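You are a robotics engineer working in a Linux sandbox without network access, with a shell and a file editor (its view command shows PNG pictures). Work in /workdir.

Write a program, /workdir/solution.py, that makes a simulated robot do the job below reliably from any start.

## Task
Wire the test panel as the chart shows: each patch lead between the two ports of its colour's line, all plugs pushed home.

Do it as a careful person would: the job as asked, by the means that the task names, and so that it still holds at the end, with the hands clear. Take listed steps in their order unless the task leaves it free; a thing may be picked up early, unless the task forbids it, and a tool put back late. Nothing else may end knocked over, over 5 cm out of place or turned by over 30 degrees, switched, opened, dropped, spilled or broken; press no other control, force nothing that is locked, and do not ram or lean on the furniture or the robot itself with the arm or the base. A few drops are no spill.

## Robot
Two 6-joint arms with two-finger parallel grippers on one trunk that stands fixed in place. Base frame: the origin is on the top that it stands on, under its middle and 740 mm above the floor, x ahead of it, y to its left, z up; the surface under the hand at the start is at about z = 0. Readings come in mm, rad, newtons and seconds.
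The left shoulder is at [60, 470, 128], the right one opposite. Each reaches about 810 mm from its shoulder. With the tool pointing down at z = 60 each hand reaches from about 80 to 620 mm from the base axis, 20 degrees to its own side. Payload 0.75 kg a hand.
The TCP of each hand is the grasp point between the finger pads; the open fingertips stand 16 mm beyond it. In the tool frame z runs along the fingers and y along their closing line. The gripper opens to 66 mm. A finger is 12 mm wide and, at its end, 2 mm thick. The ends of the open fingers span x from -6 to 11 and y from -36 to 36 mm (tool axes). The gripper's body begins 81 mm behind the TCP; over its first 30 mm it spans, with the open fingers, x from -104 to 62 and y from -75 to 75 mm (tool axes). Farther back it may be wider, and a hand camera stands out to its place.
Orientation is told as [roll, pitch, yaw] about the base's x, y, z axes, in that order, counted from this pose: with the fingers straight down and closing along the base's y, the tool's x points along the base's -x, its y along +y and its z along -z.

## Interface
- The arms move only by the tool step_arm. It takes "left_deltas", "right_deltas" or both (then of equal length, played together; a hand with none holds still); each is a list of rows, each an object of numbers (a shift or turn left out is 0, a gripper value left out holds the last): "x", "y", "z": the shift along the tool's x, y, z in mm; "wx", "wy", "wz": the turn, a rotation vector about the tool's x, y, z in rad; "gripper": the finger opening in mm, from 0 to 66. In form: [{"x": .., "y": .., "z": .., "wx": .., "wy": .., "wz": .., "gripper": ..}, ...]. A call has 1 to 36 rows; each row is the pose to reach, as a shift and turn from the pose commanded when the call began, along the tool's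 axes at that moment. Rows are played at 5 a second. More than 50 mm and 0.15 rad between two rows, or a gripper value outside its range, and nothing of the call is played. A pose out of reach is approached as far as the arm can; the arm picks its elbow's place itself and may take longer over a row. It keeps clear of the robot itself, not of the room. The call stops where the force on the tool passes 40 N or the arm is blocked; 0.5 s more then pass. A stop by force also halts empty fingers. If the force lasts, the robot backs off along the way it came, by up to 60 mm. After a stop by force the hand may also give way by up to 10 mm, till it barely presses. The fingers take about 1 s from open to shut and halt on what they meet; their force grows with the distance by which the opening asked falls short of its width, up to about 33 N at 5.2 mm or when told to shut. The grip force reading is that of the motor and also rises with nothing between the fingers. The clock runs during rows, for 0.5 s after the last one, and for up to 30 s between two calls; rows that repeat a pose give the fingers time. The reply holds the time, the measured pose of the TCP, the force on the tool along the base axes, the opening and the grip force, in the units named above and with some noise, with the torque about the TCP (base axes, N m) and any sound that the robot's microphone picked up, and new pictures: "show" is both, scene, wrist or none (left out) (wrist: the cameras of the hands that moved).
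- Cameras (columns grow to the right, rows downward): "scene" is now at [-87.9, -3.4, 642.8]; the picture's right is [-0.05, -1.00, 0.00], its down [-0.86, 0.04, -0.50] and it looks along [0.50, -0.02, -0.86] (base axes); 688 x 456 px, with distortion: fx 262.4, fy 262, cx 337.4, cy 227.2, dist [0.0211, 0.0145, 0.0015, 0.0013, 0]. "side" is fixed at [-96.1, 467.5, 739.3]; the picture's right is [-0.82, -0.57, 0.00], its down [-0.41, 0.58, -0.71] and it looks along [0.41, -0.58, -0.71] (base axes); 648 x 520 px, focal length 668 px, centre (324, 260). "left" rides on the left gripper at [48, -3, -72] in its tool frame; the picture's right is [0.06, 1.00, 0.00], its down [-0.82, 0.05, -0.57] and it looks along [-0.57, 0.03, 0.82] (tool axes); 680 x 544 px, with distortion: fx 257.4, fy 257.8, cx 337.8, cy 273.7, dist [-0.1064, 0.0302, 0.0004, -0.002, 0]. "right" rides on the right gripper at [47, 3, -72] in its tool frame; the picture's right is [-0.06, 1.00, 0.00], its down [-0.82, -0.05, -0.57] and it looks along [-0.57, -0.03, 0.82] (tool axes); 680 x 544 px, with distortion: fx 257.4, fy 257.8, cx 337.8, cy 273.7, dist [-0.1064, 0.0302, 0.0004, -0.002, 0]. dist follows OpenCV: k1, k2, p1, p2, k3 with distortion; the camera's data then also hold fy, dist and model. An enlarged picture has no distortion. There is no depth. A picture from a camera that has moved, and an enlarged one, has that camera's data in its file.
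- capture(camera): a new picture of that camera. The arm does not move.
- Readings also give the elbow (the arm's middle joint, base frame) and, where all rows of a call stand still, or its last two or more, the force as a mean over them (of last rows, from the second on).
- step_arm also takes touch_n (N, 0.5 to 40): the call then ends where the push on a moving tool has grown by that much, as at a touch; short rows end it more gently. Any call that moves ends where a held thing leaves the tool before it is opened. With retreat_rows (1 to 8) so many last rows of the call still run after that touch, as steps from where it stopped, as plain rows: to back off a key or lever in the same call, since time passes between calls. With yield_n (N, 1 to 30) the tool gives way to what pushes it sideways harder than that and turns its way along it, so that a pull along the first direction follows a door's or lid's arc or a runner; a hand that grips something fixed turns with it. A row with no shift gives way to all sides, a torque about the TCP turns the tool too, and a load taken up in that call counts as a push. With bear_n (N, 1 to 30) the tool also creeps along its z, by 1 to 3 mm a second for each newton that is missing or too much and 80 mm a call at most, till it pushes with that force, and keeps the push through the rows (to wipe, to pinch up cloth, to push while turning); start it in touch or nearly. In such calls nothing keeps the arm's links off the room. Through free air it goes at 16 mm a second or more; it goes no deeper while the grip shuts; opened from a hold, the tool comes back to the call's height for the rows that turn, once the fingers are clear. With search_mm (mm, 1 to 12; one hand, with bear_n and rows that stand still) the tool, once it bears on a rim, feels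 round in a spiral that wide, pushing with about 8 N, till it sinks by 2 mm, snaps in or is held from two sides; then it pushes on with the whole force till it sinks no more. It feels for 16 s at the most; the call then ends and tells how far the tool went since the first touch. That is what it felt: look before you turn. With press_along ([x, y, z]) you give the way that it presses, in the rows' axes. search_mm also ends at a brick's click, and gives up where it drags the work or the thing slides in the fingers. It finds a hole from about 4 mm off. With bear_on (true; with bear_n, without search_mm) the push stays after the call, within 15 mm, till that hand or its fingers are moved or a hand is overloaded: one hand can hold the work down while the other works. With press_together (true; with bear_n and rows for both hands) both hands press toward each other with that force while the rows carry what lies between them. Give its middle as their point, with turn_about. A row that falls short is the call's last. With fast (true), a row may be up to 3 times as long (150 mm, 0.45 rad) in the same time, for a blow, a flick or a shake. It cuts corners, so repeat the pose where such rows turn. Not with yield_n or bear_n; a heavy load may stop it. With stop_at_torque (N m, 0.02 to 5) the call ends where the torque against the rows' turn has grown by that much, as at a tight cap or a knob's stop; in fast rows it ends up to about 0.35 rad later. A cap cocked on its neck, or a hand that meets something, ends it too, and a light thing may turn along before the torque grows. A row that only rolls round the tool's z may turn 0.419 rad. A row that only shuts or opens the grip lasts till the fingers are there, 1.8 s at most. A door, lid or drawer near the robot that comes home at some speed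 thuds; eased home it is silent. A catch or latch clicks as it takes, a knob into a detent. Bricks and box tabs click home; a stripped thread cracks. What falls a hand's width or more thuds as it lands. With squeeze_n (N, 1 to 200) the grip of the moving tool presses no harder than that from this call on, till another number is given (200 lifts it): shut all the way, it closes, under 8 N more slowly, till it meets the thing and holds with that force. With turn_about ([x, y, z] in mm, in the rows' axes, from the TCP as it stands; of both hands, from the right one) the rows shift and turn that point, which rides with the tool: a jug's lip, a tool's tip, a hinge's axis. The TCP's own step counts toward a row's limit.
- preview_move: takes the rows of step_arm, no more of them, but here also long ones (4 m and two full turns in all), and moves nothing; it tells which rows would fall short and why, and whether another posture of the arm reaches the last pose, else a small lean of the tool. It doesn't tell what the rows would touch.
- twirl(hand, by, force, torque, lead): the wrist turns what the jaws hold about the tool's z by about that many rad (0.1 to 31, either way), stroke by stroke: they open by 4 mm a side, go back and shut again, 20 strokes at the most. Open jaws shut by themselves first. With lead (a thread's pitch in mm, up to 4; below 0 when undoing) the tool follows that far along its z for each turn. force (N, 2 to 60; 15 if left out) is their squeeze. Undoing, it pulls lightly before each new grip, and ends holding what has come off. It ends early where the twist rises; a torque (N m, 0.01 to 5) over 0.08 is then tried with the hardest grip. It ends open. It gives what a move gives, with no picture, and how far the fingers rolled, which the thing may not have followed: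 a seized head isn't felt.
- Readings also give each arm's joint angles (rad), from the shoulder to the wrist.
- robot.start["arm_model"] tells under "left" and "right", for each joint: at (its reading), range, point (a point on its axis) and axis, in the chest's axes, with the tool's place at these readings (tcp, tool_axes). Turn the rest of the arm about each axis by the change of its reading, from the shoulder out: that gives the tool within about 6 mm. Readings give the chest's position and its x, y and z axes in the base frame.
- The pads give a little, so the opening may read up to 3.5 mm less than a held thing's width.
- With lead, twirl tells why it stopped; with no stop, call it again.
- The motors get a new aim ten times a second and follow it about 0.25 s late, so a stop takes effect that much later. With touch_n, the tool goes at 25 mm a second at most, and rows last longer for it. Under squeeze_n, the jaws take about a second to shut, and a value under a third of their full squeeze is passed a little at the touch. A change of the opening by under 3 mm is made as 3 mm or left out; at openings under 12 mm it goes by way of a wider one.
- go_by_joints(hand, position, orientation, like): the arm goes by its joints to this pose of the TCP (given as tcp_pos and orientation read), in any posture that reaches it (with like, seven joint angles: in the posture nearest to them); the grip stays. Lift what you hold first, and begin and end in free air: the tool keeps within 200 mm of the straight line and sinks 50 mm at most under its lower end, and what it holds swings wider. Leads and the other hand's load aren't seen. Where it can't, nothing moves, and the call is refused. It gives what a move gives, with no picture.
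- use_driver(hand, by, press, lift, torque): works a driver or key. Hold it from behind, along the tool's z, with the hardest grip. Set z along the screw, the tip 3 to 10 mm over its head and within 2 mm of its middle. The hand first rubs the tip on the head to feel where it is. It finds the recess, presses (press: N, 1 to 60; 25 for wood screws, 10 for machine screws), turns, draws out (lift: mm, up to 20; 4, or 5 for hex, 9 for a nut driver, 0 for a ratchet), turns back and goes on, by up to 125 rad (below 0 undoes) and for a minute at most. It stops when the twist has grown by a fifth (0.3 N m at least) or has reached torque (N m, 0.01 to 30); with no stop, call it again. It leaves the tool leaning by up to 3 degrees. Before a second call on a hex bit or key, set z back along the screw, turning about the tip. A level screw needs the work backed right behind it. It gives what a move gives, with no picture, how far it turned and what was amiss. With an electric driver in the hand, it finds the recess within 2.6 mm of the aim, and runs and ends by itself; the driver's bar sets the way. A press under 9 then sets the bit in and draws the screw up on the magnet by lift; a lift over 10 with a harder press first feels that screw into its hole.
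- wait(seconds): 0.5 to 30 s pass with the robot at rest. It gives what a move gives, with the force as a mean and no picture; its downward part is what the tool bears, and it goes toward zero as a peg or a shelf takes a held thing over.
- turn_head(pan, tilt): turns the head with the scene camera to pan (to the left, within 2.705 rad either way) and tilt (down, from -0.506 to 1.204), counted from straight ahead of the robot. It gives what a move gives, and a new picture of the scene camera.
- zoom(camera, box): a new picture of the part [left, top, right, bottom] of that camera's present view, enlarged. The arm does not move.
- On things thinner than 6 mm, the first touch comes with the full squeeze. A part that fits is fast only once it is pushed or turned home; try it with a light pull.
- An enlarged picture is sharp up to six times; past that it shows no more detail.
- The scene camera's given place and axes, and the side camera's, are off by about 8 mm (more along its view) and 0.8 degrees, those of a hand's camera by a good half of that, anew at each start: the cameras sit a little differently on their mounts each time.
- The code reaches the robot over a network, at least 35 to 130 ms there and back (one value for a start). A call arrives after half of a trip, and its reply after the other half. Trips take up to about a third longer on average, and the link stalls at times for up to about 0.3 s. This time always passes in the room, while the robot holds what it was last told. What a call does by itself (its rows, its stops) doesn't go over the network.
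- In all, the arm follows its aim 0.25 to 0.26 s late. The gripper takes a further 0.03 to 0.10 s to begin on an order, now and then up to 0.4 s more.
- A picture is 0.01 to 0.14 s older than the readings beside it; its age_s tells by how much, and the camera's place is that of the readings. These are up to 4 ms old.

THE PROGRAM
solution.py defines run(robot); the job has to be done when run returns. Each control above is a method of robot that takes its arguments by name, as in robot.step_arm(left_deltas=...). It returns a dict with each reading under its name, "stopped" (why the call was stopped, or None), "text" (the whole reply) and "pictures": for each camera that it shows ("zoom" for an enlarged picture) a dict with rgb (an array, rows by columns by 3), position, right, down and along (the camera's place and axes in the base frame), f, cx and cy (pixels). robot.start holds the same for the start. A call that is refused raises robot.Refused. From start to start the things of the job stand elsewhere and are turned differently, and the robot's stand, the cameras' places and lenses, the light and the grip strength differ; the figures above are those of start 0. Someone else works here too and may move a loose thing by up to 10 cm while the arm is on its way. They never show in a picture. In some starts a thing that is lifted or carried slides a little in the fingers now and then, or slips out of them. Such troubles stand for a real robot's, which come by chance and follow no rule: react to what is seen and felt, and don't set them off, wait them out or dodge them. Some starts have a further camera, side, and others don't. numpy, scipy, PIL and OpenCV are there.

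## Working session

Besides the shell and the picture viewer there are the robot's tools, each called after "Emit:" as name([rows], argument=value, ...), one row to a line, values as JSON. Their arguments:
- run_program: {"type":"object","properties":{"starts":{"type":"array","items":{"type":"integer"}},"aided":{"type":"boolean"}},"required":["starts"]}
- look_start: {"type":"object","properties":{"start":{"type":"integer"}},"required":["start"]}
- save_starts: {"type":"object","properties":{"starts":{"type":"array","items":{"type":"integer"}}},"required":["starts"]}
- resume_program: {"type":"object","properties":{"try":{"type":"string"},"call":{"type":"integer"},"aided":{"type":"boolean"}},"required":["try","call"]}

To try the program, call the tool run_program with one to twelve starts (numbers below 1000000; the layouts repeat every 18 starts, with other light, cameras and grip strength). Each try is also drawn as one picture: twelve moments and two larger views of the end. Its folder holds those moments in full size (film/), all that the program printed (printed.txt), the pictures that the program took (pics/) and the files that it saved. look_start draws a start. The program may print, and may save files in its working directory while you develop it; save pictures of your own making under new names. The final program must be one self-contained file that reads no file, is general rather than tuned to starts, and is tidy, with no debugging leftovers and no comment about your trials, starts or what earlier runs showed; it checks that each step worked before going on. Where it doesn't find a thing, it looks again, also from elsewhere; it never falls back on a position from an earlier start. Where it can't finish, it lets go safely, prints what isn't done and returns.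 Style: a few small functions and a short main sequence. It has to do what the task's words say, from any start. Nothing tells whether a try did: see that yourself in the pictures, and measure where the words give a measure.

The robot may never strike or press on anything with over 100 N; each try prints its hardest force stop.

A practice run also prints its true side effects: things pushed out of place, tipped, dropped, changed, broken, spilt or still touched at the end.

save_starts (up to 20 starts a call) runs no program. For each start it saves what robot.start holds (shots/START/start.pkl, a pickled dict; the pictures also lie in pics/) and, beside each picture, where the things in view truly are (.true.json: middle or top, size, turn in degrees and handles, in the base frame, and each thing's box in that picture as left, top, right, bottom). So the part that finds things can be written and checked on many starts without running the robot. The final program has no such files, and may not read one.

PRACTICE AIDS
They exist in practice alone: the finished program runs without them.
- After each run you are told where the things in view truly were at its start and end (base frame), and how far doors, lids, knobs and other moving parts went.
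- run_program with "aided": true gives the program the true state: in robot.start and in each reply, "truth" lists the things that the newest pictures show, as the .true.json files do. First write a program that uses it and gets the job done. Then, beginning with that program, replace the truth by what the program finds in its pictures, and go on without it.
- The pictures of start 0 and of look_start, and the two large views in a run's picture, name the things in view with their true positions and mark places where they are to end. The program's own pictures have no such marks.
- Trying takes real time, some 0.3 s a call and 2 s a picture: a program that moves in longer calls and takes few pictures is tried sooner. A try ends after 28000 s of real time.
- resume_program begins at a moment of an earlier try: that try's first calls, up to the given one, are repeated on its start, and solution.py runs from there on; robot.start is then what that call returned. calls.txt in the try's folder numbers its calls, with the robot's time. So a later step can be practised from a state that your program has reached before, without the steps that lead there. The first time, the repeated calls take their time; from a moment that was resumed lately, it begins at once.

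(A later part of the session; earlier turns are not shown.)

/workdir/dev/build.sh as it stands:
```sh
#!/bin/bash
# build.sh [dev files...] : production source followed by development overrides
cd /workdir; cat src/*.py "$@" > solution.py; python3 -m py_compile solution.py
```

```bash
cd /workdir; ls; wc -l src/*; cat src/60_job.py
```

```text
__pycache__
dev
mont.py
montage.py
pics
runs
shots
solution.py
src
start0
view
  150 src/00_head.py
  175 src/10_panel.py
  220 src/20_plugs.py
  255 src/30_arm.py
  154 src/40_survey.py
   39 src/45_chart.py
  325 src/50_skills.py
  243 src/60_job.py
 1561 total


# ---------------------------------------------------------------- the job

TRIES = 12
SURE = 0.78  # a find with this score is taken for a plug without a closer look
CORD_REACH = 250.0
LANE_WIDTH = 105.0


class Job:
    """The hands, the panel, its chart and what was last seen of the leads."""

    def __init__(self, hands, head, panel):
        self.hands, self.head, self.panel, self.chart = hands, head, panel, read_chart(head, panel)
        self.survey, self.seen_after = head_survey(head, panel), self.moments()
        self.lookalikes = [find for colour in COLOURS for find in self.survey.plugs(colour)[2:]]
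        self.colour, self.gaps, self.tried = None, {}, []
        self.snapped, self.redone, self.opened = set(), set(), set()

    def moments(self):
        return [hand.reading["time_s"] for hand in self.hands]

    def ports(self, colour):
        """A lead's two ports, the right one first."""
        return [port for port, wanted in enumerate(self.chart) if wanted == colour][::-1]

    def is_home(self, port):
        """Whether the port's plug snapped in and is seen close to the face; a doubtful gap earns it a second push."""
        return port in self.snapped and self.gaps[port] < (2.5 if port in self.redone else 1.6)

    def inspect(self):
        """Look afresh at the panel, the plugs in it and the mat, if a hand has been at work since the last look."""
        if self.seen_after != self.moments():
            follow_panel(self.head, self.panel)
            self.gaps = seated_plugs(self.head, self.panel)
            self.panel.plugged = set(self.gaps)
            self.snapped &= self.panel.plugged
            self.survey, self.seen_after = head_survey(self.head, self.panel), self.moments()

    def work(self, step, *arguments):
        """Repeat a step, with a fresh look before and clear hands after, till it tells that it is done."""
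        for _ in range(TRIES):
            try:
                self.inspect()
                if step(*arguments):
                    return True
            except Trouble as trouble:
                print(f"{step.__name__}: {trouble}")
            finally:
                for hand in self.hands:
                    self.put_down(hand)
                    go_home(hand)
        return False

    def put_down(self, hand):
        """Lay a plug that is still in the hand back on the mat."""
        if hand.held is not None and has_plug(hand):
            try:
                if hand.panel.distance(apply(hand.pose @ hand.held, [TIP])) < 15:
                    draw_out(hand)
                lay(hand, self.free_spot(hand, self.hands))
            except Trouble as trouble:
                print(f"put_down: {trouble}")

    def finds(self, survey, colour):
        """A survey's plugs of a colour; less sure are those where something else looked like a plug from the outset."""
        plugs = survey.plugs(colour)
        for plug in plugs:
            plug.score -= 0.15 * any(other.colour == colour and np.linalg.norm(other.centre - plug.centre) < 15
                                     for other in self.lookalikes)
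        return distinct(plugs, 0.6)

    def loose_plugs(self, colour):
        """The plugs of a colour that lie on the mat, from the left, as the head's camera or else a hand's finds them."""
        found = self.finds(self.survey, colour)
        for x, y, hand in itertools.product((self.panel.middle[0] - 70, 230.0), (60.0, 200.0, 340.0, 480.0), self.hands):
            if found and found[0].score > SURE:
                break
            if hand.sign * y > -400 and hand.reaches(pose(tool_axes(0.0, 0.0), (x, hand.sign * y, 130.0))):
                found = distinct(found + self.finds(hand_survey(hand, x, hand.sign * y), colour), 0.6)
                go_home(hand)
        if not found:
            raise Trouble(f"no loose {colour} plug is to be seen")
        count, least = len(set(self.ports(colour)) - self.panel.plugged), min(SURE, found[0].score - 0.05)
        return sorted((plug for plug in found[:count] if plug.score > least), key=lambda plug: -plug.centre[1])

    def grip_cost(self, plug, grip):
        """Bad are an unsure plug, cords where the fingers go, an odd grip and whatever was tried before."""
        tool = grasp_pose(plug, grip)
        fingers = Plug(plug.colour, plug.at(grip.along), plug.yaw + grip.skew)
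        cords = self.survey.share(self.survey.leads, fingers, np.arange(-7, 8), np.arange(10, 16) + 7 * abs(grip.skew))
        oddness = np.abs(np.subtract(grip, PLAIN_GRIP)) @ (0.2, 0.03, 0.01, 0.3)
        tried = sum(0.3 / (1 + np.sum((tool[:3, 3] - place) ** 2) / 16) for place in self.tried)
        return 1 - plug.score + 1.5 * cords + oddness + tried

    def spot(self, u, out, turn=0.0):
        return Plug(self.colour, self.panel.point(u, RADIUS - PORT_Z, out), self.panel.yaw + turn)

    def free_spot(self, hand, takers, aim=None):
        """A clear place for the held plug, near the aim or else the hand, where one of the takers can grasp it well."""
        anchors = [self.panel.port(port) for port in self.ports(self.colour) if port in self.panel.plugged]
        aim = aim or Plug(self.colour, (hand.pose @ hand.held)[:3, 3], self.panel.yaw)

        def cost(spot):
            crowd = self.survey.share(1 - self.survey.plans["mat"], spot, np.arange(-30, 31, 2), np.arange(1, 22, 2))
            taut = sum(max(np.linalg.norm(spot.centre - anchor) - CORD_REACH, 0.0) for anchor in anchors)
            return 3 * crowd + (np.linalg.norm(spot.centre - aim.centre) + 10 * taut) / 400 + 0.3 * abs(spot.yaw - aim.yaw)

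        spots = itertools.starmap(self.spot, itertools.product(range(-510, 301, 15), (85, 105, 130, 160), (0, -0.5, 0.5, -1, 1)))
        for spot in sorted(spots, key=cost):
            if (can_grasp(hand, holding(hand.held, spot.centre, spot.yaw))
                    and any(can_grasp(taker, grasp_pose(spot, PLAIN_GRIP), 0.8) for taker in takers)):
                return spot
        raise Trouble(f"there is no place to lay the {self.colour} plug")

    def pull_free(self, plug):
        """Draw a plug that no hand can take into the open by its cord, keeping off the cords that hang from the panel."""
        shift = self.spot(np.clip(self.panel.local(plug.centre)[0], -480, 250), 100).centre - plug.centre
        for piece, hand, grip in itertools.product(self.survey.cord(plug), self.hands, GRIPS):
            tool = grasp_pose(piece, grip._replace(along=0.0))
            if (self.panel.distance([piece.centre + (PORT_Z - RADIUS) * UP], CORD_DROP) > 10 and self.grip_cost(piece, grip) < 1.4
                    and can_grasp(hand, tool) and fits(hand, shifted(tool, shift + 12 * UP))):
                self.tried.append(tool[:3, 3])
                return drag_cord(hand, tool, shift)
        raise Trouble(f"the {plug.colour} plug lies where no hand can take it")

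    def fetch(self, plugs, suits, aim=None):
        """Take one of the plugs, by choice the first, and return the hand if it has a hold that suits.

        Otherwise, and always if there is an aim, the plug is only laid where it can be taken with such a hold.
        """
        good = {(hand, grip) for hand in self.hands for grip in GRIPS
                if grip.turn == grip.skew == 0 and grip.tilt >= PLAIN_GRIP.tilt and suits(hand, held_by(grip))}

        def cost(option):
            hand, plug, grip = option
            return self.grip_cost(plug, grip) + 0.35 * ((hand, grip) not in good) + 0.3 * plugs.index(plug)

        for hand, plug, grip in sorted(itertools.product(self.hands, plugs, GRIPS), key=cost):
            if can_grasp(hand, grasp_pose(plug, grip)):
                break
        else:
            return self.pull_free(plugs[0])
        self.tried.append(grasp_pose(plug, grip)[:3, 3])
        take(hand, plug, grip)
        if aim is None and (hand, grip) in good and sits_well(hand, grip):
            return hand
        return lay(hand, self.free_spot(hand, [taker for taker in self.hands if (taker, PLAIN_GRIP) in good], aim))

    def set_aside(self, colour, beyond, y):
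        """One move towards having a whole lead at y, or anyhow to the left of `beyond`; tells whether it already is."""
        self.colour, plugs = colour, self.loose_plugs(colour)
        if plugs[-1].centre[1] > beyond:
            return True
        hand = self.fetch(plugs, lambda hand, held: hand.sign > 0)
        if hand:
            x = 355.0 if y > self.panel.port(0)[1] + 110 else max(300.0, self.panel.middle[0] - 100)
            hang_over(hand, Plug(colour, (x, y, RADIUS), 0.0))
        return False

    def wire(self, colour):
        """One move towards having a lead's plugs home; tells whether they already are."""
        self.colour, ports = colour, [port for port in self.ports(colour) if not self.is_home(port)]
        if not ports:
            return True
        port = ports[0]
        if port in self.panel.plugged:
            hand = min(self.hands, key=lambda hand: hand.sign * PORT_U[port])
            self.snapped.discard(port)
            take_from_port(hand, port, self.gaps[port])
            self.redone.add(port)
        else:
            plugs = self.loose_plugs(colour)
            # A narrow loop right in front of its port would shove its other plug against the panel: open it first.
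            if len(plugs) == 2 and colour not in self.opened and self.panel.local(plugs[0].centre)[0] > PORT_U[port] - 110:
                self.fetch(plugs, suiting(ports[-1]), self.spot(PORT_U[port] - 160, 135, 1.0))
                self.opened.add(colour)
                return False
            hand = self.fetch(plugs[::-1], suiting(port))
        if hand:
            plug_in(hand, port)
            self.snapped.add(port)
        return False

    def sure_plugs(self, colour):
        self.inspect()
        return [plug for plug in self.finds(self.survey, colour)[:2] if plug.score > SURE]

    def clear_the_way(self, order):
        """Set aside, in lanes beside the panel, the leads that lie where the cord of an earlier one is going to hang."""
        limit, blocking = -np.inf, []
        for colour in order:
            if any(plug.centre[1] < limit for plug in self.sure_plugs(colour)):
                blocking.append(colour)
            limit = max(limit, self.panel.port(self.ports(colour)[-1])[1] + 25)
        edge = min(self.survey.left_edge(), 600.0)
        for lane, colour in enumerate(blocking, 1):
            self.work(self.set_aside, colour, self.panel.port(0)[1], edge - 50 - LANE_WIDTH * (len(blocking) - lane))

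    def clear_the_loop(self, colour, others):
        """Set aside the leads with a plug in this one's loop, which would drag them along."""
        for other in others:
            plugs = self.sure_plugs(colour)
            if len(plugs) == 2:
                loop = self.survey.loop(plugs)
                if any(cv2.pointPolygonTest(loop, plug.centre[:2].tolist(), True) > 0 for plug in self.sure_plugs(other)):
                    if loop[:, 1].max() < self.panel.port(0)[1]:
                        self.work(self.set_aside, other, loop[:, 1].max(), loop[:, 1].max() + 95)


def suiting(port):
    """A test of whether a hand with a certain hold gets its plug into the port."""
    return lambda hand, held: port_roll(hand, held, port) is not None


def wire_panel(robot, hands):
    """Wire the leads from right to left, so that no cord comes to lie on a plug still to be taken; returns what is amiss."""
    for hand in hands:
        hand.move(parked(hand), step=35.0)
    job = Job(hands, *find_panel(robot))
    for hand in hands:
        hand.panel = job.panel
        if not job.work(calibrate, hand):
            raise Trouble(f"the {hand.side} hand could not be set up")
    order = list(dict.fromkeys(job.chart))[::-1]
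    job.clear_the_way(order)
    for index, colour in enumerate(order):
        job.clear_the_loop(colour, order[index + 1:])
        job.work(job.wire, colour)
    for colour in order:
        job.work(job.wire, colour)
    job.inspect()
    return [f"the {colour} plug of port {port + 1}" for port, colour in enumerate(job.chart) if not job.is_home(port)]


def run(robot):
    hands = [Hand(robot, side) for side in ("left", "right")]
    try:
        missing = wire_panel(robot, hands)
        print("Not done: " + ", ".join(missing) if missing else "All twelve plugs are home.")
    except Trouble as trouble:
        print(f"Not done: {trouble}")
```

```bash
cd /workdir; cat src/50_skills.py; cat src/30_arm.py
```

```text
# ---------------------------------------------------------------- moving about

OPENING = 24.0


def parked(hand):
    return pose(tool_axes(0.0, 0.0), (310.0, 550.0, 270.0) if hand.sign > 0 else (300.0, -400.0, 260.0))


def gripper_points():
    """Points on the outside of the open fingers, the gripper's body and its camera, in the tool's frame."""
    half = OPENING / 2
    sections = np.array([(-FINGER_HALF_WIDTH, FINGER_HALF_WIDTH, half + 2, FINGER_TIP), (-9, 13, half + 14, -8), (-14, 22, half + 27, -35),
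                         (-16, 22, half + 30, -70), (-36, 26, 76, -81), (-104, 62, 25, -81), (-104, 62, 25, -120)])
    cuts = np.vstack([np.linspace(first, second, 5) for first, second in zip(sections, sections[1:])])
    return np.vstack([corners(np.linspace(front, back, 4), np.linspace(-side, side, 5), (z,)) for front, back, side, z in cuts])


GRIPPER = gripper_points()


def fits(hand, tool, elbow=0.5):
    """Whether the hand reaches the pose and is clear of the panel there."""
    return hand.panel.distance(apply(tool, GRIPPER)) > 3 and hand.reaches(tool, elbow)


def travel(hand, goal, **options):
    """Up, across and down again, the crossing as high as the arm reaches."""
    def raised(end):
        heights = (shifted(end, max(height - end[2, 3], 0.0) * UP) for height in (150.0, 120.0, 95.0))
        return next(filter(hand.reaches, heights), end)

    hand.move(raised(hand.pose), raised(goal), goal, step=35.0, **options)


def let_go(hand):
    """Open the fingers and draw them up off whatever was between them."""
    if hand.width < OPENING - 2:
        hand.set_grip(OPENING)
    hand.held, across = None, hand.pose[:3, 1]
    if hand.pose[2, 3] < 90:
        hand.move(shifted(hand.pose, 42 * (UP - across[2] * across) + 8 * hand.pose[:3, 0]), step=10.0, free=False)


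def go_home(hand):
    """Take the empty hand out of the way and out of the head camera's view."""
    if np.linalg.norm(twist_to(parked(hand), hand.pose)) < 25:
        return
    try:
        let_go(hand)
        travel(hand, parked(hand))
    except Trouble:
        rise = hand.pose[:3, :3].T @ (UP - 0.3 * heading(0.0)) * max(130 - hand.pose[2, 3], 0.0)
        hand.play_rows(np.outer(np.arange(1, 9) / 8, np.r_[rise, 0, 0, 0]))
        hand.swing_to(parked(hand))


def calibrate(hand):
    """Learn the arm's errors from views of the panel's face, and the camera's place from the fingertips."""
    views, lost = [], True
    for aside, out, height, yaw, tilt, roll in ((130, 80, 170, 0, 40, 0), (200, 90, 120, -30, 30, 0), (0, 80, 110, 0, 30, -20),
                                                (120, 130, 110, 30, 20, 0), (200, 100, 120, 0, 15, 0)):
        turn = tool_axes(hand.panel.yaw + hand.sign * np.radians(yaw), np.radians(tilt), hand.sign * np.radians(roll))
        hand.move(pose(turn, (hand.panel.middle[0] - out, hand.sign * aside, height)), step=35.0, grip=66.0)
        lost = not hand.locate(hand.look(), lost) and lost
        views.append(hand.look([198, 130, 478, 320]))
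    if lost:
        raise Trouble(f"the {hand.side} hand's camera does not find the panel")
    hand.find_fingertips(views)
    return True


def hand_survey(hand, x, y):
    """The mat around a place as the hand's camera shows it from above."""
    travel(hand, pose(tool_axes(0.0, 0.0), (x, y, 130.0)), grip=66.0)
    view = hand.look()
    hand.locate(view)
    return Survey([view], [finger_mask(view.rgb) | panel_mask(view, hand.panel)])


# ---------------------------------------------------------------- handling a plug

HELD_BOX = [268, 150, 408, 310]
TIP = np.array([PIN_TIP, 0.0, 0.0])
CORD_DROP = 100.0  # how far from the face a plugged cord comes down on the mat

# A way to hold a lying plug: the fingers' tilt, whether the hand faces its cord (turn), the place along its body,
# and an angle by which the shutting fingers have to swing it round (skew).
Grip = namedtuple("Grip", "tilt turn along skew")
PLAIN_GRIP = Grip(np.radians(20), 0.0, -2.0, 0.0)
GRIPS = [Grip(np.radians(tilt), turn, along, np.radians(skew))
         for tilt in (20, 28, 10, 38, 0, -15, -30) for turn in (0.0, np.pi)
         for along, skew in ((-2.0, 0), (2.0, 0), (-7.0, 0), (0.0, 20), (0.0, -20), (0.0, 35), (0.0, -35))]


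def grasp_pose(plug, grip):
    """The tool's pose that holds a lying plug, the fingertips down on the mat."""
    axes = tool_axes(plug.yaw + grip.turn + grip.skew, grip.tilt)
    depth = FINGER_TIP - (RADIUS - FINGER_HALF_WIDTH * abs(np.sin(grip.tilt))) / np.cos(grip.tilt)
    return pose(axes, plug.at(grip.along) - depth * axes[:, 2])


def held_by(grip):
    """The plug's pose in the tool's frame."""
    plug = Plug(None, (0.0, 0.0, RADIUS), 0.0)
    return inv(grasp_pose(plug, grip._replace(skew=0.0))) @ plug.pose


def backed(tool, distance):
    return shifted(tool, -distance * tool[:3, 2])


def can_grasp(hand, tool, elbow=0.5):
    """Whether the hand can come down to this pose along its fingers."""
    return all(fits(hand, backed(tool, distance), elbow) for distance in (0.0, 20.0, 40.0, 65.0))


def holding(held, place, yaw, roll=0.0):
    """The tool's pose that has its plug level at this place, rolled about the plug's own axis."""
    return pose(rot(yaw * UP) @ rot((roll, 0, 0)), place) @ inv(held)


def sight(hand, plug):
    """The plug as the hand's camera finds it now; a half-hidden one is left as it was seen if its colour is still there."""
    view = hand.look()
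    hand.locate(view)
    view.pose = hand.camera(hand.errors)
    likeness = colour_maps(view.rgb, mat_tint(view.rgb))[plug.colour]
    found = fit_plug(view, likeness, plug)
    moved = np.linalg.norm(found.centre - plug.centre)
    if (found.score > 0.88 and moved < 10) or (found.score > 0.7 and moved < 4):
        return found
    if plug.score > 0.8 and view.sample(likeness, plug.at(np.linspace(-BODY_HALF, BODY_HALF, 15)[None])).mean() > 0.75:
        return plug
    raise Trouble(f"the {plug.colour} plug is no longer where it was seen")


def shut_on(hand, held):
    hand.set_grip(0.0)
    if not has_plug(hand):
        raise Trouble(f"the {hand.side} hand shut on {hand.width:.1f} mm, which is not a plug's body")
    hand.held = held


def has_plug(hand):
    return -2.5 < hand.width - 2 * RADIUS < 0


def descend(hand, tool):
    """Come down along the fingers, and take the weight off their tips if they have met the mat."""
    for distance, step in ((16, 6.0), (7, 6.0), (-0.5, 4.0)):
        hand.move(backed(tool, distance), step=step, free=distance > 0)
    hand.press(hand.pose, tool[:3, 3], UP, -3.0)


def take(hand, plug, grip):
    """Pick a lying plug up between the fingertips."""
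    travel(hand, backed(grasp_pose(plug, grip), 65), grip=OPENING + 13 * abs(grip.skew))
    plug = sight(hand, plug)
    hand.move(backed(grasp_pose(plug, grip), 28), step=12.0)
    plug = sight(hand, plug)
    descend(hand, grasp_pose(plug, grip))
    shut_on(hand, pose(held_by(grip)[:3, :3], apply(inv(hand.pose), plug.centre) * (1, 0, 1)))
    lift(hand)
    if not has_plug(hand):
        raise Trouble(f"the {plug.colour} plug slipped out of the fingers")


def lift(hand):
    """Raise the held plug, after sliding it out from under any cord that hangs from the panel."""
    panel, plug = hand.panel, hand.pose @ hand.held
    body = apply(plug, np.outer(np.arange(SLEEVE_END, PIN_TIP + 1, 4.0), (1, 0, 0))) + (PORT_Z - RADIUS) * UP
    ways = (-panel.inward, -plug[:3, 0] * (1, 1, 0), panel.right, -panel.right)
    slides = (length * way for length in range(0, 61, 10) for way in ways)
    slide = next((slide for slide in slides if panel.distance(body + slide, CORD_DROP) > RADIUS + 2
                  and fits(hand, shifted(hand.pose, slide + 8 * UP))), -30 * panel.inward)
    hand.move(shifted(hand.pose, slide + 8 * UP), shifted(hand.pose, slide + 50 * UP), step=12.0)


def drag_cord(hand, tool, shift):
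    """Pinch a cord so lightly that it would slide rather than tear or pull a plug, and shift it."""
    travel(hand, backed(tool, 65), grip=OPENING)
    descend(hand, tool)
    try:
        hand.set_grip(0.0, squeeze_n=6)
        hand.move(shifted(tool, 12 * UP), shifted(tool, shift + 12 * UP), step=8.0, free=False)
    finally:
        hand.set_grip(OPENING, squeeze_n=200)


def check_hold(hand, trust=1.0):
    """See how the plug sits in the fingers; a small change is believed only by this share."""
    held, score = fit_held(hand.look(HELD_BOX), hand.mount, hand.held)
    if score < 0.2 or not has_plug(hand):
        raise Trouble(f"the plug has slipped in the {hand.side} hand")
    change = twist_to(held, hand.held)
    small = np.linalg.norm(apply(held, TIP) - apply(hand.held, TIP)) < 1.5 and np.linalg.norm(change[3:]) < 0.05
    hand.held = nudged(hand.held, change * (trust if small else 1.0))


def sits_well(hand, grip):
    """Whether the plug is seen to sit in the fingers about as the grip meant it to."""
    check_hold(hand)
    change = twist_to(hand.held, held_by(grip))
    return np.linalg.norm(change[:3]) < 7 and np.linalg.norm(change[3:]) < 0.25


def carry(hand, *goals):
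    """Take the held plug through the goals, first back from the panel if that is in the way."""
    start = hand.pose
    if min(hand.panel.distance(apply(part, np.vstack([GRIPPER, apply(hand.held, TIP)]))) for part in line(start, goals[0], 15.0, 0.2)) < 15:
        back = max(100 - hand.panel.local(start[:3, 3])[2], 0.0) * -hand.panel.inward + max(85 - start[2, 3], 0.0) * UP
        goals = (next(filter(hand.reaches, (shifted(start, back), shifted(start, back / 2))), start), *goals)
    hand.move(*goals, step=20.0)


def lay(hand, spot):
    """Put the held plug down on the mat."""
    carry(hand, shifted(holding(hand.held, spot.centre, spot.yaw), 45 * UP))
    hand.move(shifted(holding(hand.held, spot.centre, spot.yaw), 2 * UP), step=8.0, free=False)
    let_go(hand)


def hang_over(hand, spot):
    """Lift a whole lead by its left plug and lower it in a loop behind the spot, the other plug to the right."""
    def high(*place):
        options = (holding(hand.held, place, 0.0, -hand.sign * roll) for roll in np.radians((0, 20, 30, 40, 50)))
        return next(filter(hand.reaches, options), holding(hand.held, place, 0.0))

    (x, y, _), start = spot.centre, hand.pose[1, 3]
    carry(hand, high(300, start, 200), high(300, start, 350))
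    hand.move(high(300, y - 50, 350), high(x + 45, y - 50, 350), step=20.0)
    for place in ((x + 45, y - 50, 310), (x, y - 50, 265), (x - 70, y - 50, 170), (x - 70, y, 120)):
        hand.move(high(*place), step=15.0)
    lay(hand, spot)


# ---------------------------------------------------------------- plugging in

PIN_LENGTH = PIN_TIP - BODY_HALF
AIMS = ((0, 0), (0, 0), (0, 1.2), (0, -1.2), (1.2, 0), (-1.2, 0))


def port_pose(panel, held, port, roll, out, aim=(0, 0)):
    """The tool's pose that has the pin's tip this far in front of a port."""
    return holding(held, panel.point(PORT_U[port] + aim[0], aim[1], out + PIN_TIP), panel.yaw, roll)


def port_roll(hand, held, port, most=30):
    """The least lean towards the hand's own side with which it gets its plug into the port, or None."""
    for roll in -hand.sign * np.radians(np.arange(0, most + 1, 10)):
        if all(fits(hand, port_pose(hand.panel, held, port, roll, out), 0.8) for out in (-PIN_LENGTH, 15, 45)):
            return roll
    return None


def tip_out(hand):
    """How far the held pin's tip is in front of the panel's face."""
    return hand.panel.local(apply(hand.pose @ hand.held, TIP))[2]


def line_up(hand, port, roll, aim):
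    """Glide up to the port, minding by the hand's camera where the port and the pin are."""
    for out in (22, 12, 8, 5, 2):
        hand.move(port_pose(hand.panel, hand.held, port, roll, out, aim), step=6.0)
        if not hand.locate(hand.look()) and out > 10:
            raise Trouble("the panel's face is not where it was")
        if out in (22, 8):
            check_hold(hand, 0.5)


def push(hand, port, roll, aim):
    """Push the pin in, no harder than it takes; tells whether it snapped home."""
    panel, force, snapped = hand.panel, 0.0, False
    for _ in range(30):
        out = tip_out(hand)
        hand.press(port_pose(panel, hand.held, port, roll, out - 2, aim), panel.port(port), panel.inward, force)
        stuck, was_home = out - tip_out(hand) < 0.7, snapped
        snapped = snapped or "heard: snap" in hand.reading["text"]
        if (stuck and (was_home or force >= (12 if out > -3 else 21))) or out < -PIN_LENGTH - 3.5:
            break
        force += 3.0 * stuck
    hand.press(hand.pose, panel.port(port), panel.inward, -2.0)
    return snapped


def plug_in(hand, port):
    """Bring the held plug to a port, push it home and let go."""
    panel, roll = hand.panel, port_roll(hand, hand.held, port, 40)
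    if roll is None:
        raise Trouble(f"the plug sits too crookedly in the {hand.side} hand")
    approach = [shifted(port_pose(panel, hand.held, port, roll, out), rise * UP) for out, rise in ((90, 30), (70, 30), (50, 30), (40, 10))]
    carry(hand, next(filter(hand.reaches, approach), approach[-1]))
    if not hand.locate(hand.look()):
        raise Trouble("the panel's face is not where it was")
    hand.move(approach[-1], step=12.0)
    for aim in AIMS:
        line_up(hand, port, roll, aim)
        panel.plugged.add(port)
        if push(hand, port, roll, aim):
            return let_go(hand)
        draw_out(hand)
    raise Trouble(f"the plug does not go into port {port + 1}")


def take_from_port(hand, port, gap):
    """Draw out a plug that is only part way into its port."""
    held = held_by(PLAIN_GRIP)
    hand.panel.plugged.discard(port)
    tool = port_pose(hand.panel, held, port, port_roll(hand, held, port), gap - PIN_LENGTH)
    hand.panel.plugged.add(port)
    travel(hand, backed(tool, 65), grip=OPENING)
    hand.locate(hand.look())
    descend(hand, tool)
    shut_on(hand, held)
    draw_out(hand)
    hand.panel.plugged.discard(port)
    check_hold(hand)


def draw_out(hand):
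    """Back the held plug away from the panel's face."""
    hand.move(shifted(hand.pose, (tip_out(hand) - 30) * hand.panel.inward), step=4.0, free=False)


# ---------------------------------------------------------------- the arms

FINGER_TIP, FINGER_HALF_WIDTH = 16.0, 5.5
SHOULDER_LIMIT = 1.31
WORK_MIDDLE = np.array([400.0, 0.0, PORT_Z])

# How far each joint's command has to lead it downward and upward (rad), and the change per 100 mm of lever.
PLAY = np.array([[-3.5, -24.5, -9.2, -2.5, -4.0, -3.0], [3.5, 9.7, 7.9, 2.5, 4.0, 3.0]]) / 1000
PLAY_BY_LEVER = np.array([[0, -9.5, 2.9, 0, 0, 0], [0, -3.3, 2.9, 0, 0, 0]]) / 1000
STIFFNESS = np.array([145.0, 280.0, 290.0, 63.0, 160.0, 12.0]) * 1000

# What is unknown at first: the panel's frame against the base, the joints' zeros, the camera's mount.
ARM_DOUBT = np.r_[25.0, 25.0, 1.5, 0.003, 0.003, 0.025, 0.02, 0.01, 0.01, 0.06, 0.06, 0.06, [8.0] * 3, [0.02] * 3]
VIEW_DOUBT = np.diag(np.repeat((0.3, 0.002), 3) ** 2)


def tool_axes(yaw, tilt, roll=0.0):
    """Fingers down, tilted forward, rolled about the forward line and then turned."""
    return rot(yaw * UP) @ rot((roll, 0, 0)) @ rot((0, -tilt, 0)) @ TOOL_DOWN


class Chain:
    """An arm's six joints and the tool pose that they are read to give."""

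    def __init__(self, model, chest):
        self.used = np.flatnonzero(np.linalg.norm(model["axis"], axis=1))
        self.at, self.range, self.axes = (np.array(model[name])[self.used] for name in ("at", "range", "axis"))
        self.axes /= np.linalg.norm(self.axes, axis=1, keepdims=True)
        self.points = np.array(model["point"])[self.used] + chest
        self.tool = pose(Rotation.from_matrix(np.transpose(model["tool_axes"])).as_matrix(), np.add(model["tcp"], chest))

    def forward(self, joints):
        """The tool's pose and its slopes (6 x 6) by the joints."""
        link, axes, points = np.eye(4), [], []
        for axis, point, angle in zip(self.axes, self.points, joints - self.at):
            axes.append(link[:3, :3] @ axis)
            points.append(apply(link, point))
            turn = rot(axis * angle)
            link = link @ pose(turn, point - turn @ point)
        tool = link @ self.tool
        return tool, np.hstack([np.cross(axes, tool[:3, 3] - points), axes]).T

    def solve(self, goal, joints):
        """The joints nearest to the given ones that reach the goal, or None."""
        scale = np.repeat((1.0, 200.0), 3)
        for _ in range(25):
            tool, slopes = self.forward(joints)
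            miss, slopes = twist_to(goal, tool) * scale, slopes * scale[:, None]
            if np.abs(miss).max() < 0.02:
                return joints
            step = np.linalg.solve(slopes.T @ slopes + 25 * np.eye(6), slopes.T @ miss)
            joints = np.clip(joints + step * min(1.0, 0.4 / np.abs(step).max()), *self.range.T)
        return None


class Hand:
    """One arm with its gripper and camera, moved by where its fingers truly are."""

    def __init__(self, robot, side):
        self.robot, self.side, self.panel, self.held = robot, side, None, None
        self.sign = 1.0 if side == "left" else -1.0
        self.chain = Chain(robot.start["arm_model"][side], np.array(robot.start["chest position"]))
        self.take_reading(robot.start)
        self.told_mount = inv(self.chain.forward(self.joints)[0]) @ View(robot.start["pictures"][side]).read
        self.mount, self.rest = self.told_mount, self.joints
        self.errors, self.doubt = np.zeros(18), np.diag(ARM_DOUBT ** 2)
        self.lead, self.last_way, self.play_scale = np.zeros(6), np.zeros(6), np.ones(6)

    def take_reading(self, reading):
        self.reading, self.width = reading, reading[self.side + "_grip_width"]
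        turn = Rotation.from_euler("xyz", reading[self.side + "_orientation"]).as_matrix()
        coarse = np.array(reading[self.side + "_joint angles"])[self.chain.used]
        fine = self.chain.solve(pose(turn @ TOOL_DOWN, reading[self.side + "_tcp_pos"]), coarse)
        self.joints = coarse if fine is None else fine

    def corrections(self, errors):
        """The true camera pose is `before` @ (tool pose of the corrected joints) @ `after`."""
        anchor = pose(np.eye(3), WORK_MIDDLE)
        return nudged(anchor, errors[:6]) @ inv(anchor), self.told_mount @ nudged(np.eye(4), errors[12:])

    def camera(self, errors):
        before, after = self.corrections(errors)
        return before @ self.chain.forward(self.joints + errors[6:12])[0] @ after

    @property
    def pose(self):
        return self.camera(self.errors) @ inv(self.mount)

    def joints_for(self, goal, near=None):
        """The joint readings at which the tool truly has this pose, or None if it is out of reach."""
        before, after = self.corrections(self.errors)
        zeros = self.errors[6:12]
        joints = self.chain.solve(inv(before) @ goal @ self.mount @ inv(after), (self.joints if near is None else near) + zeros)
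        return None if joints is None or joints[0] - zeros[0] > SHOULDER_LIMIT else joints - zeros

    def reaches(self, goal, elbow=0.5):
        """Whether the pose is within reach with the elbow still this far bent and the wrist not straight."""
        joints = self.joints_for(goal, self.rest)
        return joints is not None and joints[2] > elbow and joints[4] > 0.25

    def play(self, joints):
        """The least and the greatest lead of the commands over joints at rest."""
        edges = PLAY + PLAY_BY_LEVER * (abs(self.chain.forward(joints)[1][2, 1]) - 450) / 100
        return edges.mean(0) + (edges - edges.mean(0)) * self.play_scale

    def plan(self, goals, step):
        """Commanded poses along straight lines through the goals, and the joints' last command."""
        start, joints, lead, poses = self.pose, self.joints, self.lead, []
        for goal in goals:
            parts = line(start, goal, step, 0.08)
            for part in parts:
                before, joints = joints, self.joints_for(part, joints)
                if joints is None:
                    raise Trouble(f"the {self.side} hand cannot reach {np.round(goal[:3, 3])}")
                low, high = self.play(joints)
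                way = (joints - before) * len(parts)
                lead = np.where(way > 0.0025, high, np.where(way < -0.0025, low, lead))
                poses.append(self.chain.forward(joints + lead)[0])
            start = goal
        return poses, joints + lead, np.sign(way) * (np.abs(way) > 0.0025)

    def follow(self, poses, command, grip=None):
        """Play commanded poses, the last of which is that of the joint command."""
        origin = self.chain.forward(self.joints + self.lead)[0]
        poses = [part for start, end in zip([origin] + poses, poses) for part in line(start, end, 48.0, 0.14)] + poses[-1:] * 2
        while poses:
            chunk, poses = poses[:36], poses[36:]
            self.play_rows([twist_to(inv(origin) @ target, np.eye(4)) for target in chunk], grip)
            origin = chunk[-1]
            if self.halted:
                raise Trouble(f"the {self.side} hand was stopped: {self.halted}")
        self.lead = command - self.joints

    def move(self, *goals, step=25.0, grip=None, free=True):
        """Go through the goals; `free` tells that nothing is expected to hold the tool back."""
        poses, command, way = self.plan(goals, step)
        before = self.joints
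        self.follow(poses, command, grip)
        if free:
            self.learn_play(way, np.abs(self.joints - before))

    def press(self, goal, point, way, force):
        """Slide along `way` to the goal, leading each joint by what it takes to push there with this force."""
        joints = self.joints_for(goal)
        if joints is None:
            raise Trouble(f"the {self.side} hand cannot reach far enough to push")
        slopes, (low, high) = self.chain.forward(joints)[1], self.play(joints)
        forward = ramp(np.linalg.solve(slopes, np.r_[way, 0, 0, 0]), -2e-4, 2e-4)
        wrench = force * np.r_[way, np.cross(point - goal[:3, 3], way)]
        command = joints + low + (high - low) * forward + slopes.T @ wrench / STIFFNESS
        self.follow([self.chain.forward(command)[0]], command)

    def swing_to(self, goal):
        """Go by the joints, where a straight line does not lead."""
        angles = Rotation.from_matrix(goal[:3, :3] @ TOOL_DOWN).as_euler("xyz")
        try:
            self.take_reading(self.robot.go_by_joints(hand=self.side, position=goal[:3, 3].tolist(), orientation=angles.tolist()))
        except self.robot.Refused as refusal:
            print(f"the {self.side} hand cannot go back: {refusal}")
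        self.lead = np.zeros(6)

    def learn_play(self, way, travel):
        """A joint that has just moved trails its command by its play: correct the books and the play by that."""
        low, high = self.play(self.joints)
        moved = (travel > 0.002) & (way != 0)
        surprise = self.lead - np.where(moved, np.where(way > 0, high, low), np.clip(self.lead, low, high))
        turned = moved & (way == -self.last_way) & (travel < 0.15)
        self.play_scale = np.clip(self.play_scale + 0.3 * turned * way * surprise / (high - low), 0.6, 1.5)
        self.lead = self.lead - surprise * np.where(travel > 0.03, 1.0, 0.6)
        self.last_way = np.where(moved, way, self.last_way)

    def play_rows(self, steps, grip=None, **options):
        rows = [dict(zip(("x", "y", "z", "wx", "wy", "wz"), map(float, step))) for step in steps]
        if grip is not None:
            rows = [{**row, "gripper": float(grip)} for row in rows]
        try:
            self.take_reading(self.robot.step_arm(**{self.side + "_deltas": rows}, **options))
        except self.robot.Refused as refusal:
            raise Trouble(f"the {self.side} hand's move was refused: {refusal}") from refusal
        if self.halted:
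            self.lead = np.zeros(6)

    @property
    def halted(self):
        """Why the last move fell short, if it did."""
        return self.reading["stopped"] or ("out of reach" if "out of reach" in self.reading["text"] else None)

    def set_grip(self, opening, **options):
        """Open or shut the fingers and wait till they stand still."""
        for _ in range(4):
            before = self.width
            self.play_rows(np.zeros((3, 6)), opening, **options)
            if not self.halted and (abs(self.width - before) < 0.5 or abs(self.width - opening) < 1.5):
                break

    def look(self, box=None):
        """A picture from the hand's camera, whole or enlarged, with its true pose."""
        reply = self.robot.zoom(camera=self.side, box=box) if box else self.robot.capture(camera=self.side)
        self.take_reading(reply if self.side + "_tcp_pos" in reply else self.reading)
        view = View(reply["pictures"]["zoom" if box else self.side])
        view.pose = self.camera(self.errors)
        return view

    def camera_slopes(self, errors):
        centre = self.camera(errors)
        return np.transpose([twist_to(self.camera(errors + step), centre) for step in np.diag(ARM_DOUBT * 1e-3)]) / (ARM_DOUBT * 1e-3)

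    def locate(self, view, lost=False):
        """Register the view against the panel's face and learn the arm's errors from it; tells if the face showed."""
        slopes = self.camera_slopes(self.errors)
        doubt, guess = slopes @ self.doubt @ slopes.T + 4 * VIEW_DOUBT, view.pose
        if lost:
            trials = []
            for _, shift in self.panel.rough_shifts(view, np.clip(self.panel.local(guess[:3, 3])[0], -190, 190), 70, 50):
                view.pose = shifted(guess, shift)
                trials.append((self.panel.register(view, doubt, (8, 8, 6, 6, 4, 4, 4, 2, 2))[1], view.pose))
            view.pose = max(trials, key=lambda trial: trial[0])[1]
        weight, agreeing = self.panel.register(view, doubt, (4, 4, 2, 2, 1, 1) if np.trace(doubt) > 3 else (2, 1, 1))
        if agreeing < (300 if lost else 60):
            view.pose = guess
            return agreeing > 25 and not lost
        noise = np.linalg.inv(weight / 4 + 0.1 * np.linalg.inv(doubt)) + VIEW_DOUBT
        self.doubt += np.diag(np.minimum(ARM_DOUBT, np.tile(np.repeat((5.0, 0.01), 3), 3)) * 0.01) ** 2
        errors = self.errors
        for _ in range(3):
            slopes = self.camera_slopes(errors)
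            gain = self.doubt @ slopes.T @ np.linalg.inv(slopes @ self.doubt @ slopes.T + noise)
            errors = self.errors + gain @ (twist_to(view.pose, self.camera(errors)) + slopes @ (errors - self.errors))
        self.errors, self.doubt = errors, self.doubt - gain @ slopes @ self.doubt
        return True

    def find_fingertips(self, views):
        """Place the camera on the hand by the open fingers' corners, which stay dark in all the views."""
        level = np.max([blur(view.rgb[..., 1], 0.7) / np.percentile(view.rgb[..., 1], 75) for view in views], 0)
        corners = np.array([(FINGER_HALF_WIDTH, side * self.width / 2, FINGER_TIP) for side in (-1, 1)])
        _, patches, sizes, middles = cv2.connectedComponentsWithStats(np.uint8(level < 0.45))
        fingers = sorted(1 + np.argsort(-sizes[1:, cv2.CC_STAT_AREA])[:2], key=lambda patch: middles[patch, 0])
        if len(fingers) < 2:
            raise Trouble(f"the {self.side} hand's fingertips are not to be seen")
        seen = []
        for inward, patch in zip((1, -1), fingers):
            rows, columns = np.nonzero(patches == patch)
            reach = columns * inward - rows
            seen.append((columns[reach >= reach.max() - 1].mean(), rows[reach >= reach.max() - 1].mean()))
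        doubt = np.repeat((6.0, 0.008), 3)

        def misses(step):
            return np.r_[(views[0].pixels(apply(inv(nudged(self.told_mount, step * doubt)), corners)) - seen).ravel(), step]

        fit = least_squares(misses, np.zeros(6))
        if np.abs(fit.x).max() > 4:
            raise Trouble(f"the {self.side} hand's fingertips are not where they can be")
        self.mount = nudged(self.told_mount, fit.x * doubt)
```

```bash
cd /workdir; cat dev/trace.py; dev/build.sh dev/trace.py; python -c "import ast;ast.parse(open('solution.py').read())"; cat dev/tri.sh; free -m; nproc
```

```text
import pickle, time, builtins, traceback, functools
np.set_printoptions(precision=1,suppress=True,linewidth=220)
_LOG=open('log.txt','w'); KEPT=[]; _T={'n':0,'t':0,'pic':0,'bad':0}
def log(*a): builtins.print('[%d %ds p%d]'%(_T['n'],_T['t'],_T['pic']),*a,file=_LOG,flush=True)
def print(*a):
    log('PRINT',*a); _T['bad']+=1
    if _T['bad']<6 or str(a[0])[:3] in('All','Not'): builtins.print(str(a[0])[:130])
def keep(tag,view,**extra):
    d=dict(view.__dict__); d['rgb']=cv2.imencode('.jpg',view.rgb,[1,97,cv2.IMWRITE_JPEG_SAMPLING_FACTOR,cv2.IMWRITE_JPEG_SAMPLING_FACTOR_444])[1]; KEPT.append((tag,d,dict(extra,n=_T['n'])))
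def tw(a,b): return twist_to(a,b)*[1,1,1,57.3,57.3,57.3]
def pl(p): return '%s(%.0f,%.0f,%.0f|%.2f)'%(p.colour,*p.centre[:2],np.degrees(p.yaw),p.score)
class _Spy:
    def __init__(s,r): s._r=r; s.start=r.start; s.Refused=r.Refused
    def __getattr__(s,k):
        f=getattr(s._r,k)
        def g(**kw):
            _T['n']+=1; r=f(**kw); _T['t']=r.get('time_s',_T['t']); _T['pic']+=bool(r.get('pictures'))
            h=[l for l in r.get('text','').split('\n') if 'heard' in l]
            if r.get('stopped') or (h and 'snap' not in h[0]): log('   !!',r.get('stopped'),h)
            return r
        return g
def _wrap(owner,name,before=None,after=None):
    f=owner[name] if isinstance(owner,dict) else getattr(owner,name)
    @functools.wraps(f)
    def g(*a,**k):
        s=before(*a,**k) if before else None
        r=f(*a,**k)
        if after: after(r,s,*a,**k)
        return r
    owner.__setitem__(name,g) if isinstance(owner,dict) else setattr(owner,name,g)
G=globals()
def _pitch(h): return np.degrees(np.arctan2(-h[2,0],-h[0,0]))
_wrap(G,'find_panel',after=lambda r,s,robot:(log('panel',r[1].middle,np.degrees(r[1].yaw)),KEPT.append(('panel',dict(middle=r[1].middle,yaw=r[1].yaw,face=r[1].face),{}))))
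_wrap(G,'read_chart',after=lambda r,s,*a:log('chart',r))
_wrap(G,'follow_panel',after=lambda r,s,h,p:log('follow',p.middle[:2],round(np.degrees(p.yaw),2),p.agreeing))
_wrap(G,'calibrate',after=lambda r,s,h:log('calibrated',h.side,h.errors[:3],np.degrees(h.errors[6:12]),tw(h.mount,h.told_mount)))
_wrap(G,'head_survey',after=lambda r,s,h,p:[keep('survey',v,middle=p.middle,yaw=p.yaw,plugged=set(p.plugged)) for v in r.views])
_wrap(G,'hand_survey',after=lambda r,s,h,x,y:(log('hand survey',h.side,x,y),keep('handsurvey',r.views[0])))
_wrap(Job,'loose_plugs',after=lambda r,*a:log('  seen',*map(pl,r)))
_wrap(Job,'wire',before=lambda j,c:log('== WIRE',c,[p for p in j.ports(c) if not j.is_home(p)]))
_S=[]
_wrap(G,'fit_seated',after=lambda r,s,v,p,port:_S.append('%d:%.1f/%.2f'%(port,*r)))
_wrap(G,'seated_plugs',before=lambda *a:_S.clear(),after=lambda r,s,h,p:log('seated' if set(r)==p.plugged and max([0,*r.values()])<2 else 'UNSEATED',*_S))
_wrap(G,'take_from_port',before=lambda h,*a:log('  RESEAT',h.side,*a))
_wrap(G,'sits_well',after=lambda r,*a:r or log('   BADHOLD'))
_wrap(Job,'set_aside',before=lambda j,*a:log('== ASIDE',*a))
_wrap(G,'take',before=lambda h,p,g:log('  take',h.side,pl(p),np.degrees([g.tilt,g.turn,g.skew]),g.along),after=lambda r,s,h,p,g:log('   width',h.width,h.held[:3,3]))
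_wrap(G,'sight',after=lambda r,s,h,p:log('   sight',pl(r),'moved %.1f'%np.linalg.norm(r.centre-p.centre)))
_wrap(G,'lay',before=lambda h,s:log('  lay',h.side,pl(s)))
_wrap(G,'fit_held',after=lambda r,s,v,m,h:(log('   held',r[0][:3,3],'pitch %.1f score %.2f'%(_pitch(r[0]),r[1]),'tip moved',apply(r[0],TIP)-apply(h,TIP)),keep('held',v,mount=m,before=h,held=r[0],score=r[1])))
_wrap(G,'line_up',before=lambda h,port,roll,aim:log('  line up',port,round(np.degrees(roll)),aim))
def _tip(h,port): return h.panel.local(apply(h.pose@h.held,TIP))-[PORT_U[port],0,0]
_P=[]
_wrap(Hand,'press',after=lambda r,s,h,g,p,w,f:_P.append('%g:%.1f%s'%(f,tip_out(h),'*'*('snap' in h.reading['text']))))
_wrap(G,'push',before=lambda h,port,*a:(_P.clear(),log('   tip',_tip(h,port))),after=lambda r,s,h,port,*a:log('   push',r,' '.join(_P),_tip(h,port)))
_R=[]
_wrap(Panel,'register',after=lambda r,s,*a,**k:_R.append(r[1]))
def _loc(r,s,h,v,lost=False):
    d=tw(v.pose,s)
    if not r or np.linalg.norm(d[:3])>2.5 or h.held is not None and _R[-1]<120: log('    locate',r,_R[-1],d)
_wrap(Hand,'locate',before=lambda h,v,lost=False:v.pose,after=_loc)
_run=run
def run(robot):
    t=time.time()
    try: _run(_Spy(robot))
    except Exception: log(traceback.format_exc()); raise
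    finally: log('END real',round(time.time()-t),'cpu',round(time.process_time()),'MB',__import__('resource').getrusage(0).ru_maxrss//1000); pickle.dump(KEPT,open('kept.pkl','wb'))
_wrap(G,'drag_cord',before=lambda h,t,s:log('  DRAG',h.side,t[:3,3],s))
_J=[]
_wrap(Job,'__init__',before=lambda j,*a:_J.append(j))
def _final(r,s,*a):
    j=_J[0]; follow_panel(j.head,j.panel); p=j.panel
    for u in (-185,0,185): keep('final',j.head.look(p.point(*corners((u-110,u+110),(-40,40),(0,60)).T)),middle=p.middle,yaw=p.yaw,plugged=set(p.plugged))
_wrap(G,'wire_panel',after=_final)

def _f(h): return np.array(h.reading[h.side+'_wrist_force'])
_dsc=descend
def descend(h,t):
    _p=h.press; 
    def p(*a): log('   down',h.side,'z %.1f'%(h.pose[2,3]-t[2,3]),_f(h)); _p(*a); log('   eased z %.1f'%(h.pose[2,3]-t[2,3]),_f(h))
    h.press=p
    try: _dsc(h,t)
    finally: del h.press
#!/bin/bash
# triage of a run number
for d in /workdir/runs/$1_start*; do echo "--- ${d##*/} $(tail -1 $d/log.txt | cut -c1-70) takes $(grep -c ' take ' $d/log.txt)"; grep -E "!!|PRINT|DRAG|hand survey|push False|BADHOLD|UNSEATED|RESEAT|Traceback" $d/log.txt | grep -v "All twelve" | cut -c1-${2:-150}; grep -E "^\S+ \S+ \S+ (seated|UNSEATED)" $d/log.txt | tail -1 | cut -d' ' -f4- | awk '{g=0;s=1;for(i=2;i<=NF;i++){split($i,a,/[:\/]/); if(a[2]>g)g=a[2]; if(a[3]<s)s=a[3]} print "    final",$1,NF-1,"max gap",g,"min score",s}'; done
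               total        used        free      shared  buff/cache   available
Mem:            3984         375        3196          13         658        3609
Swap:              0           0           0
2
```

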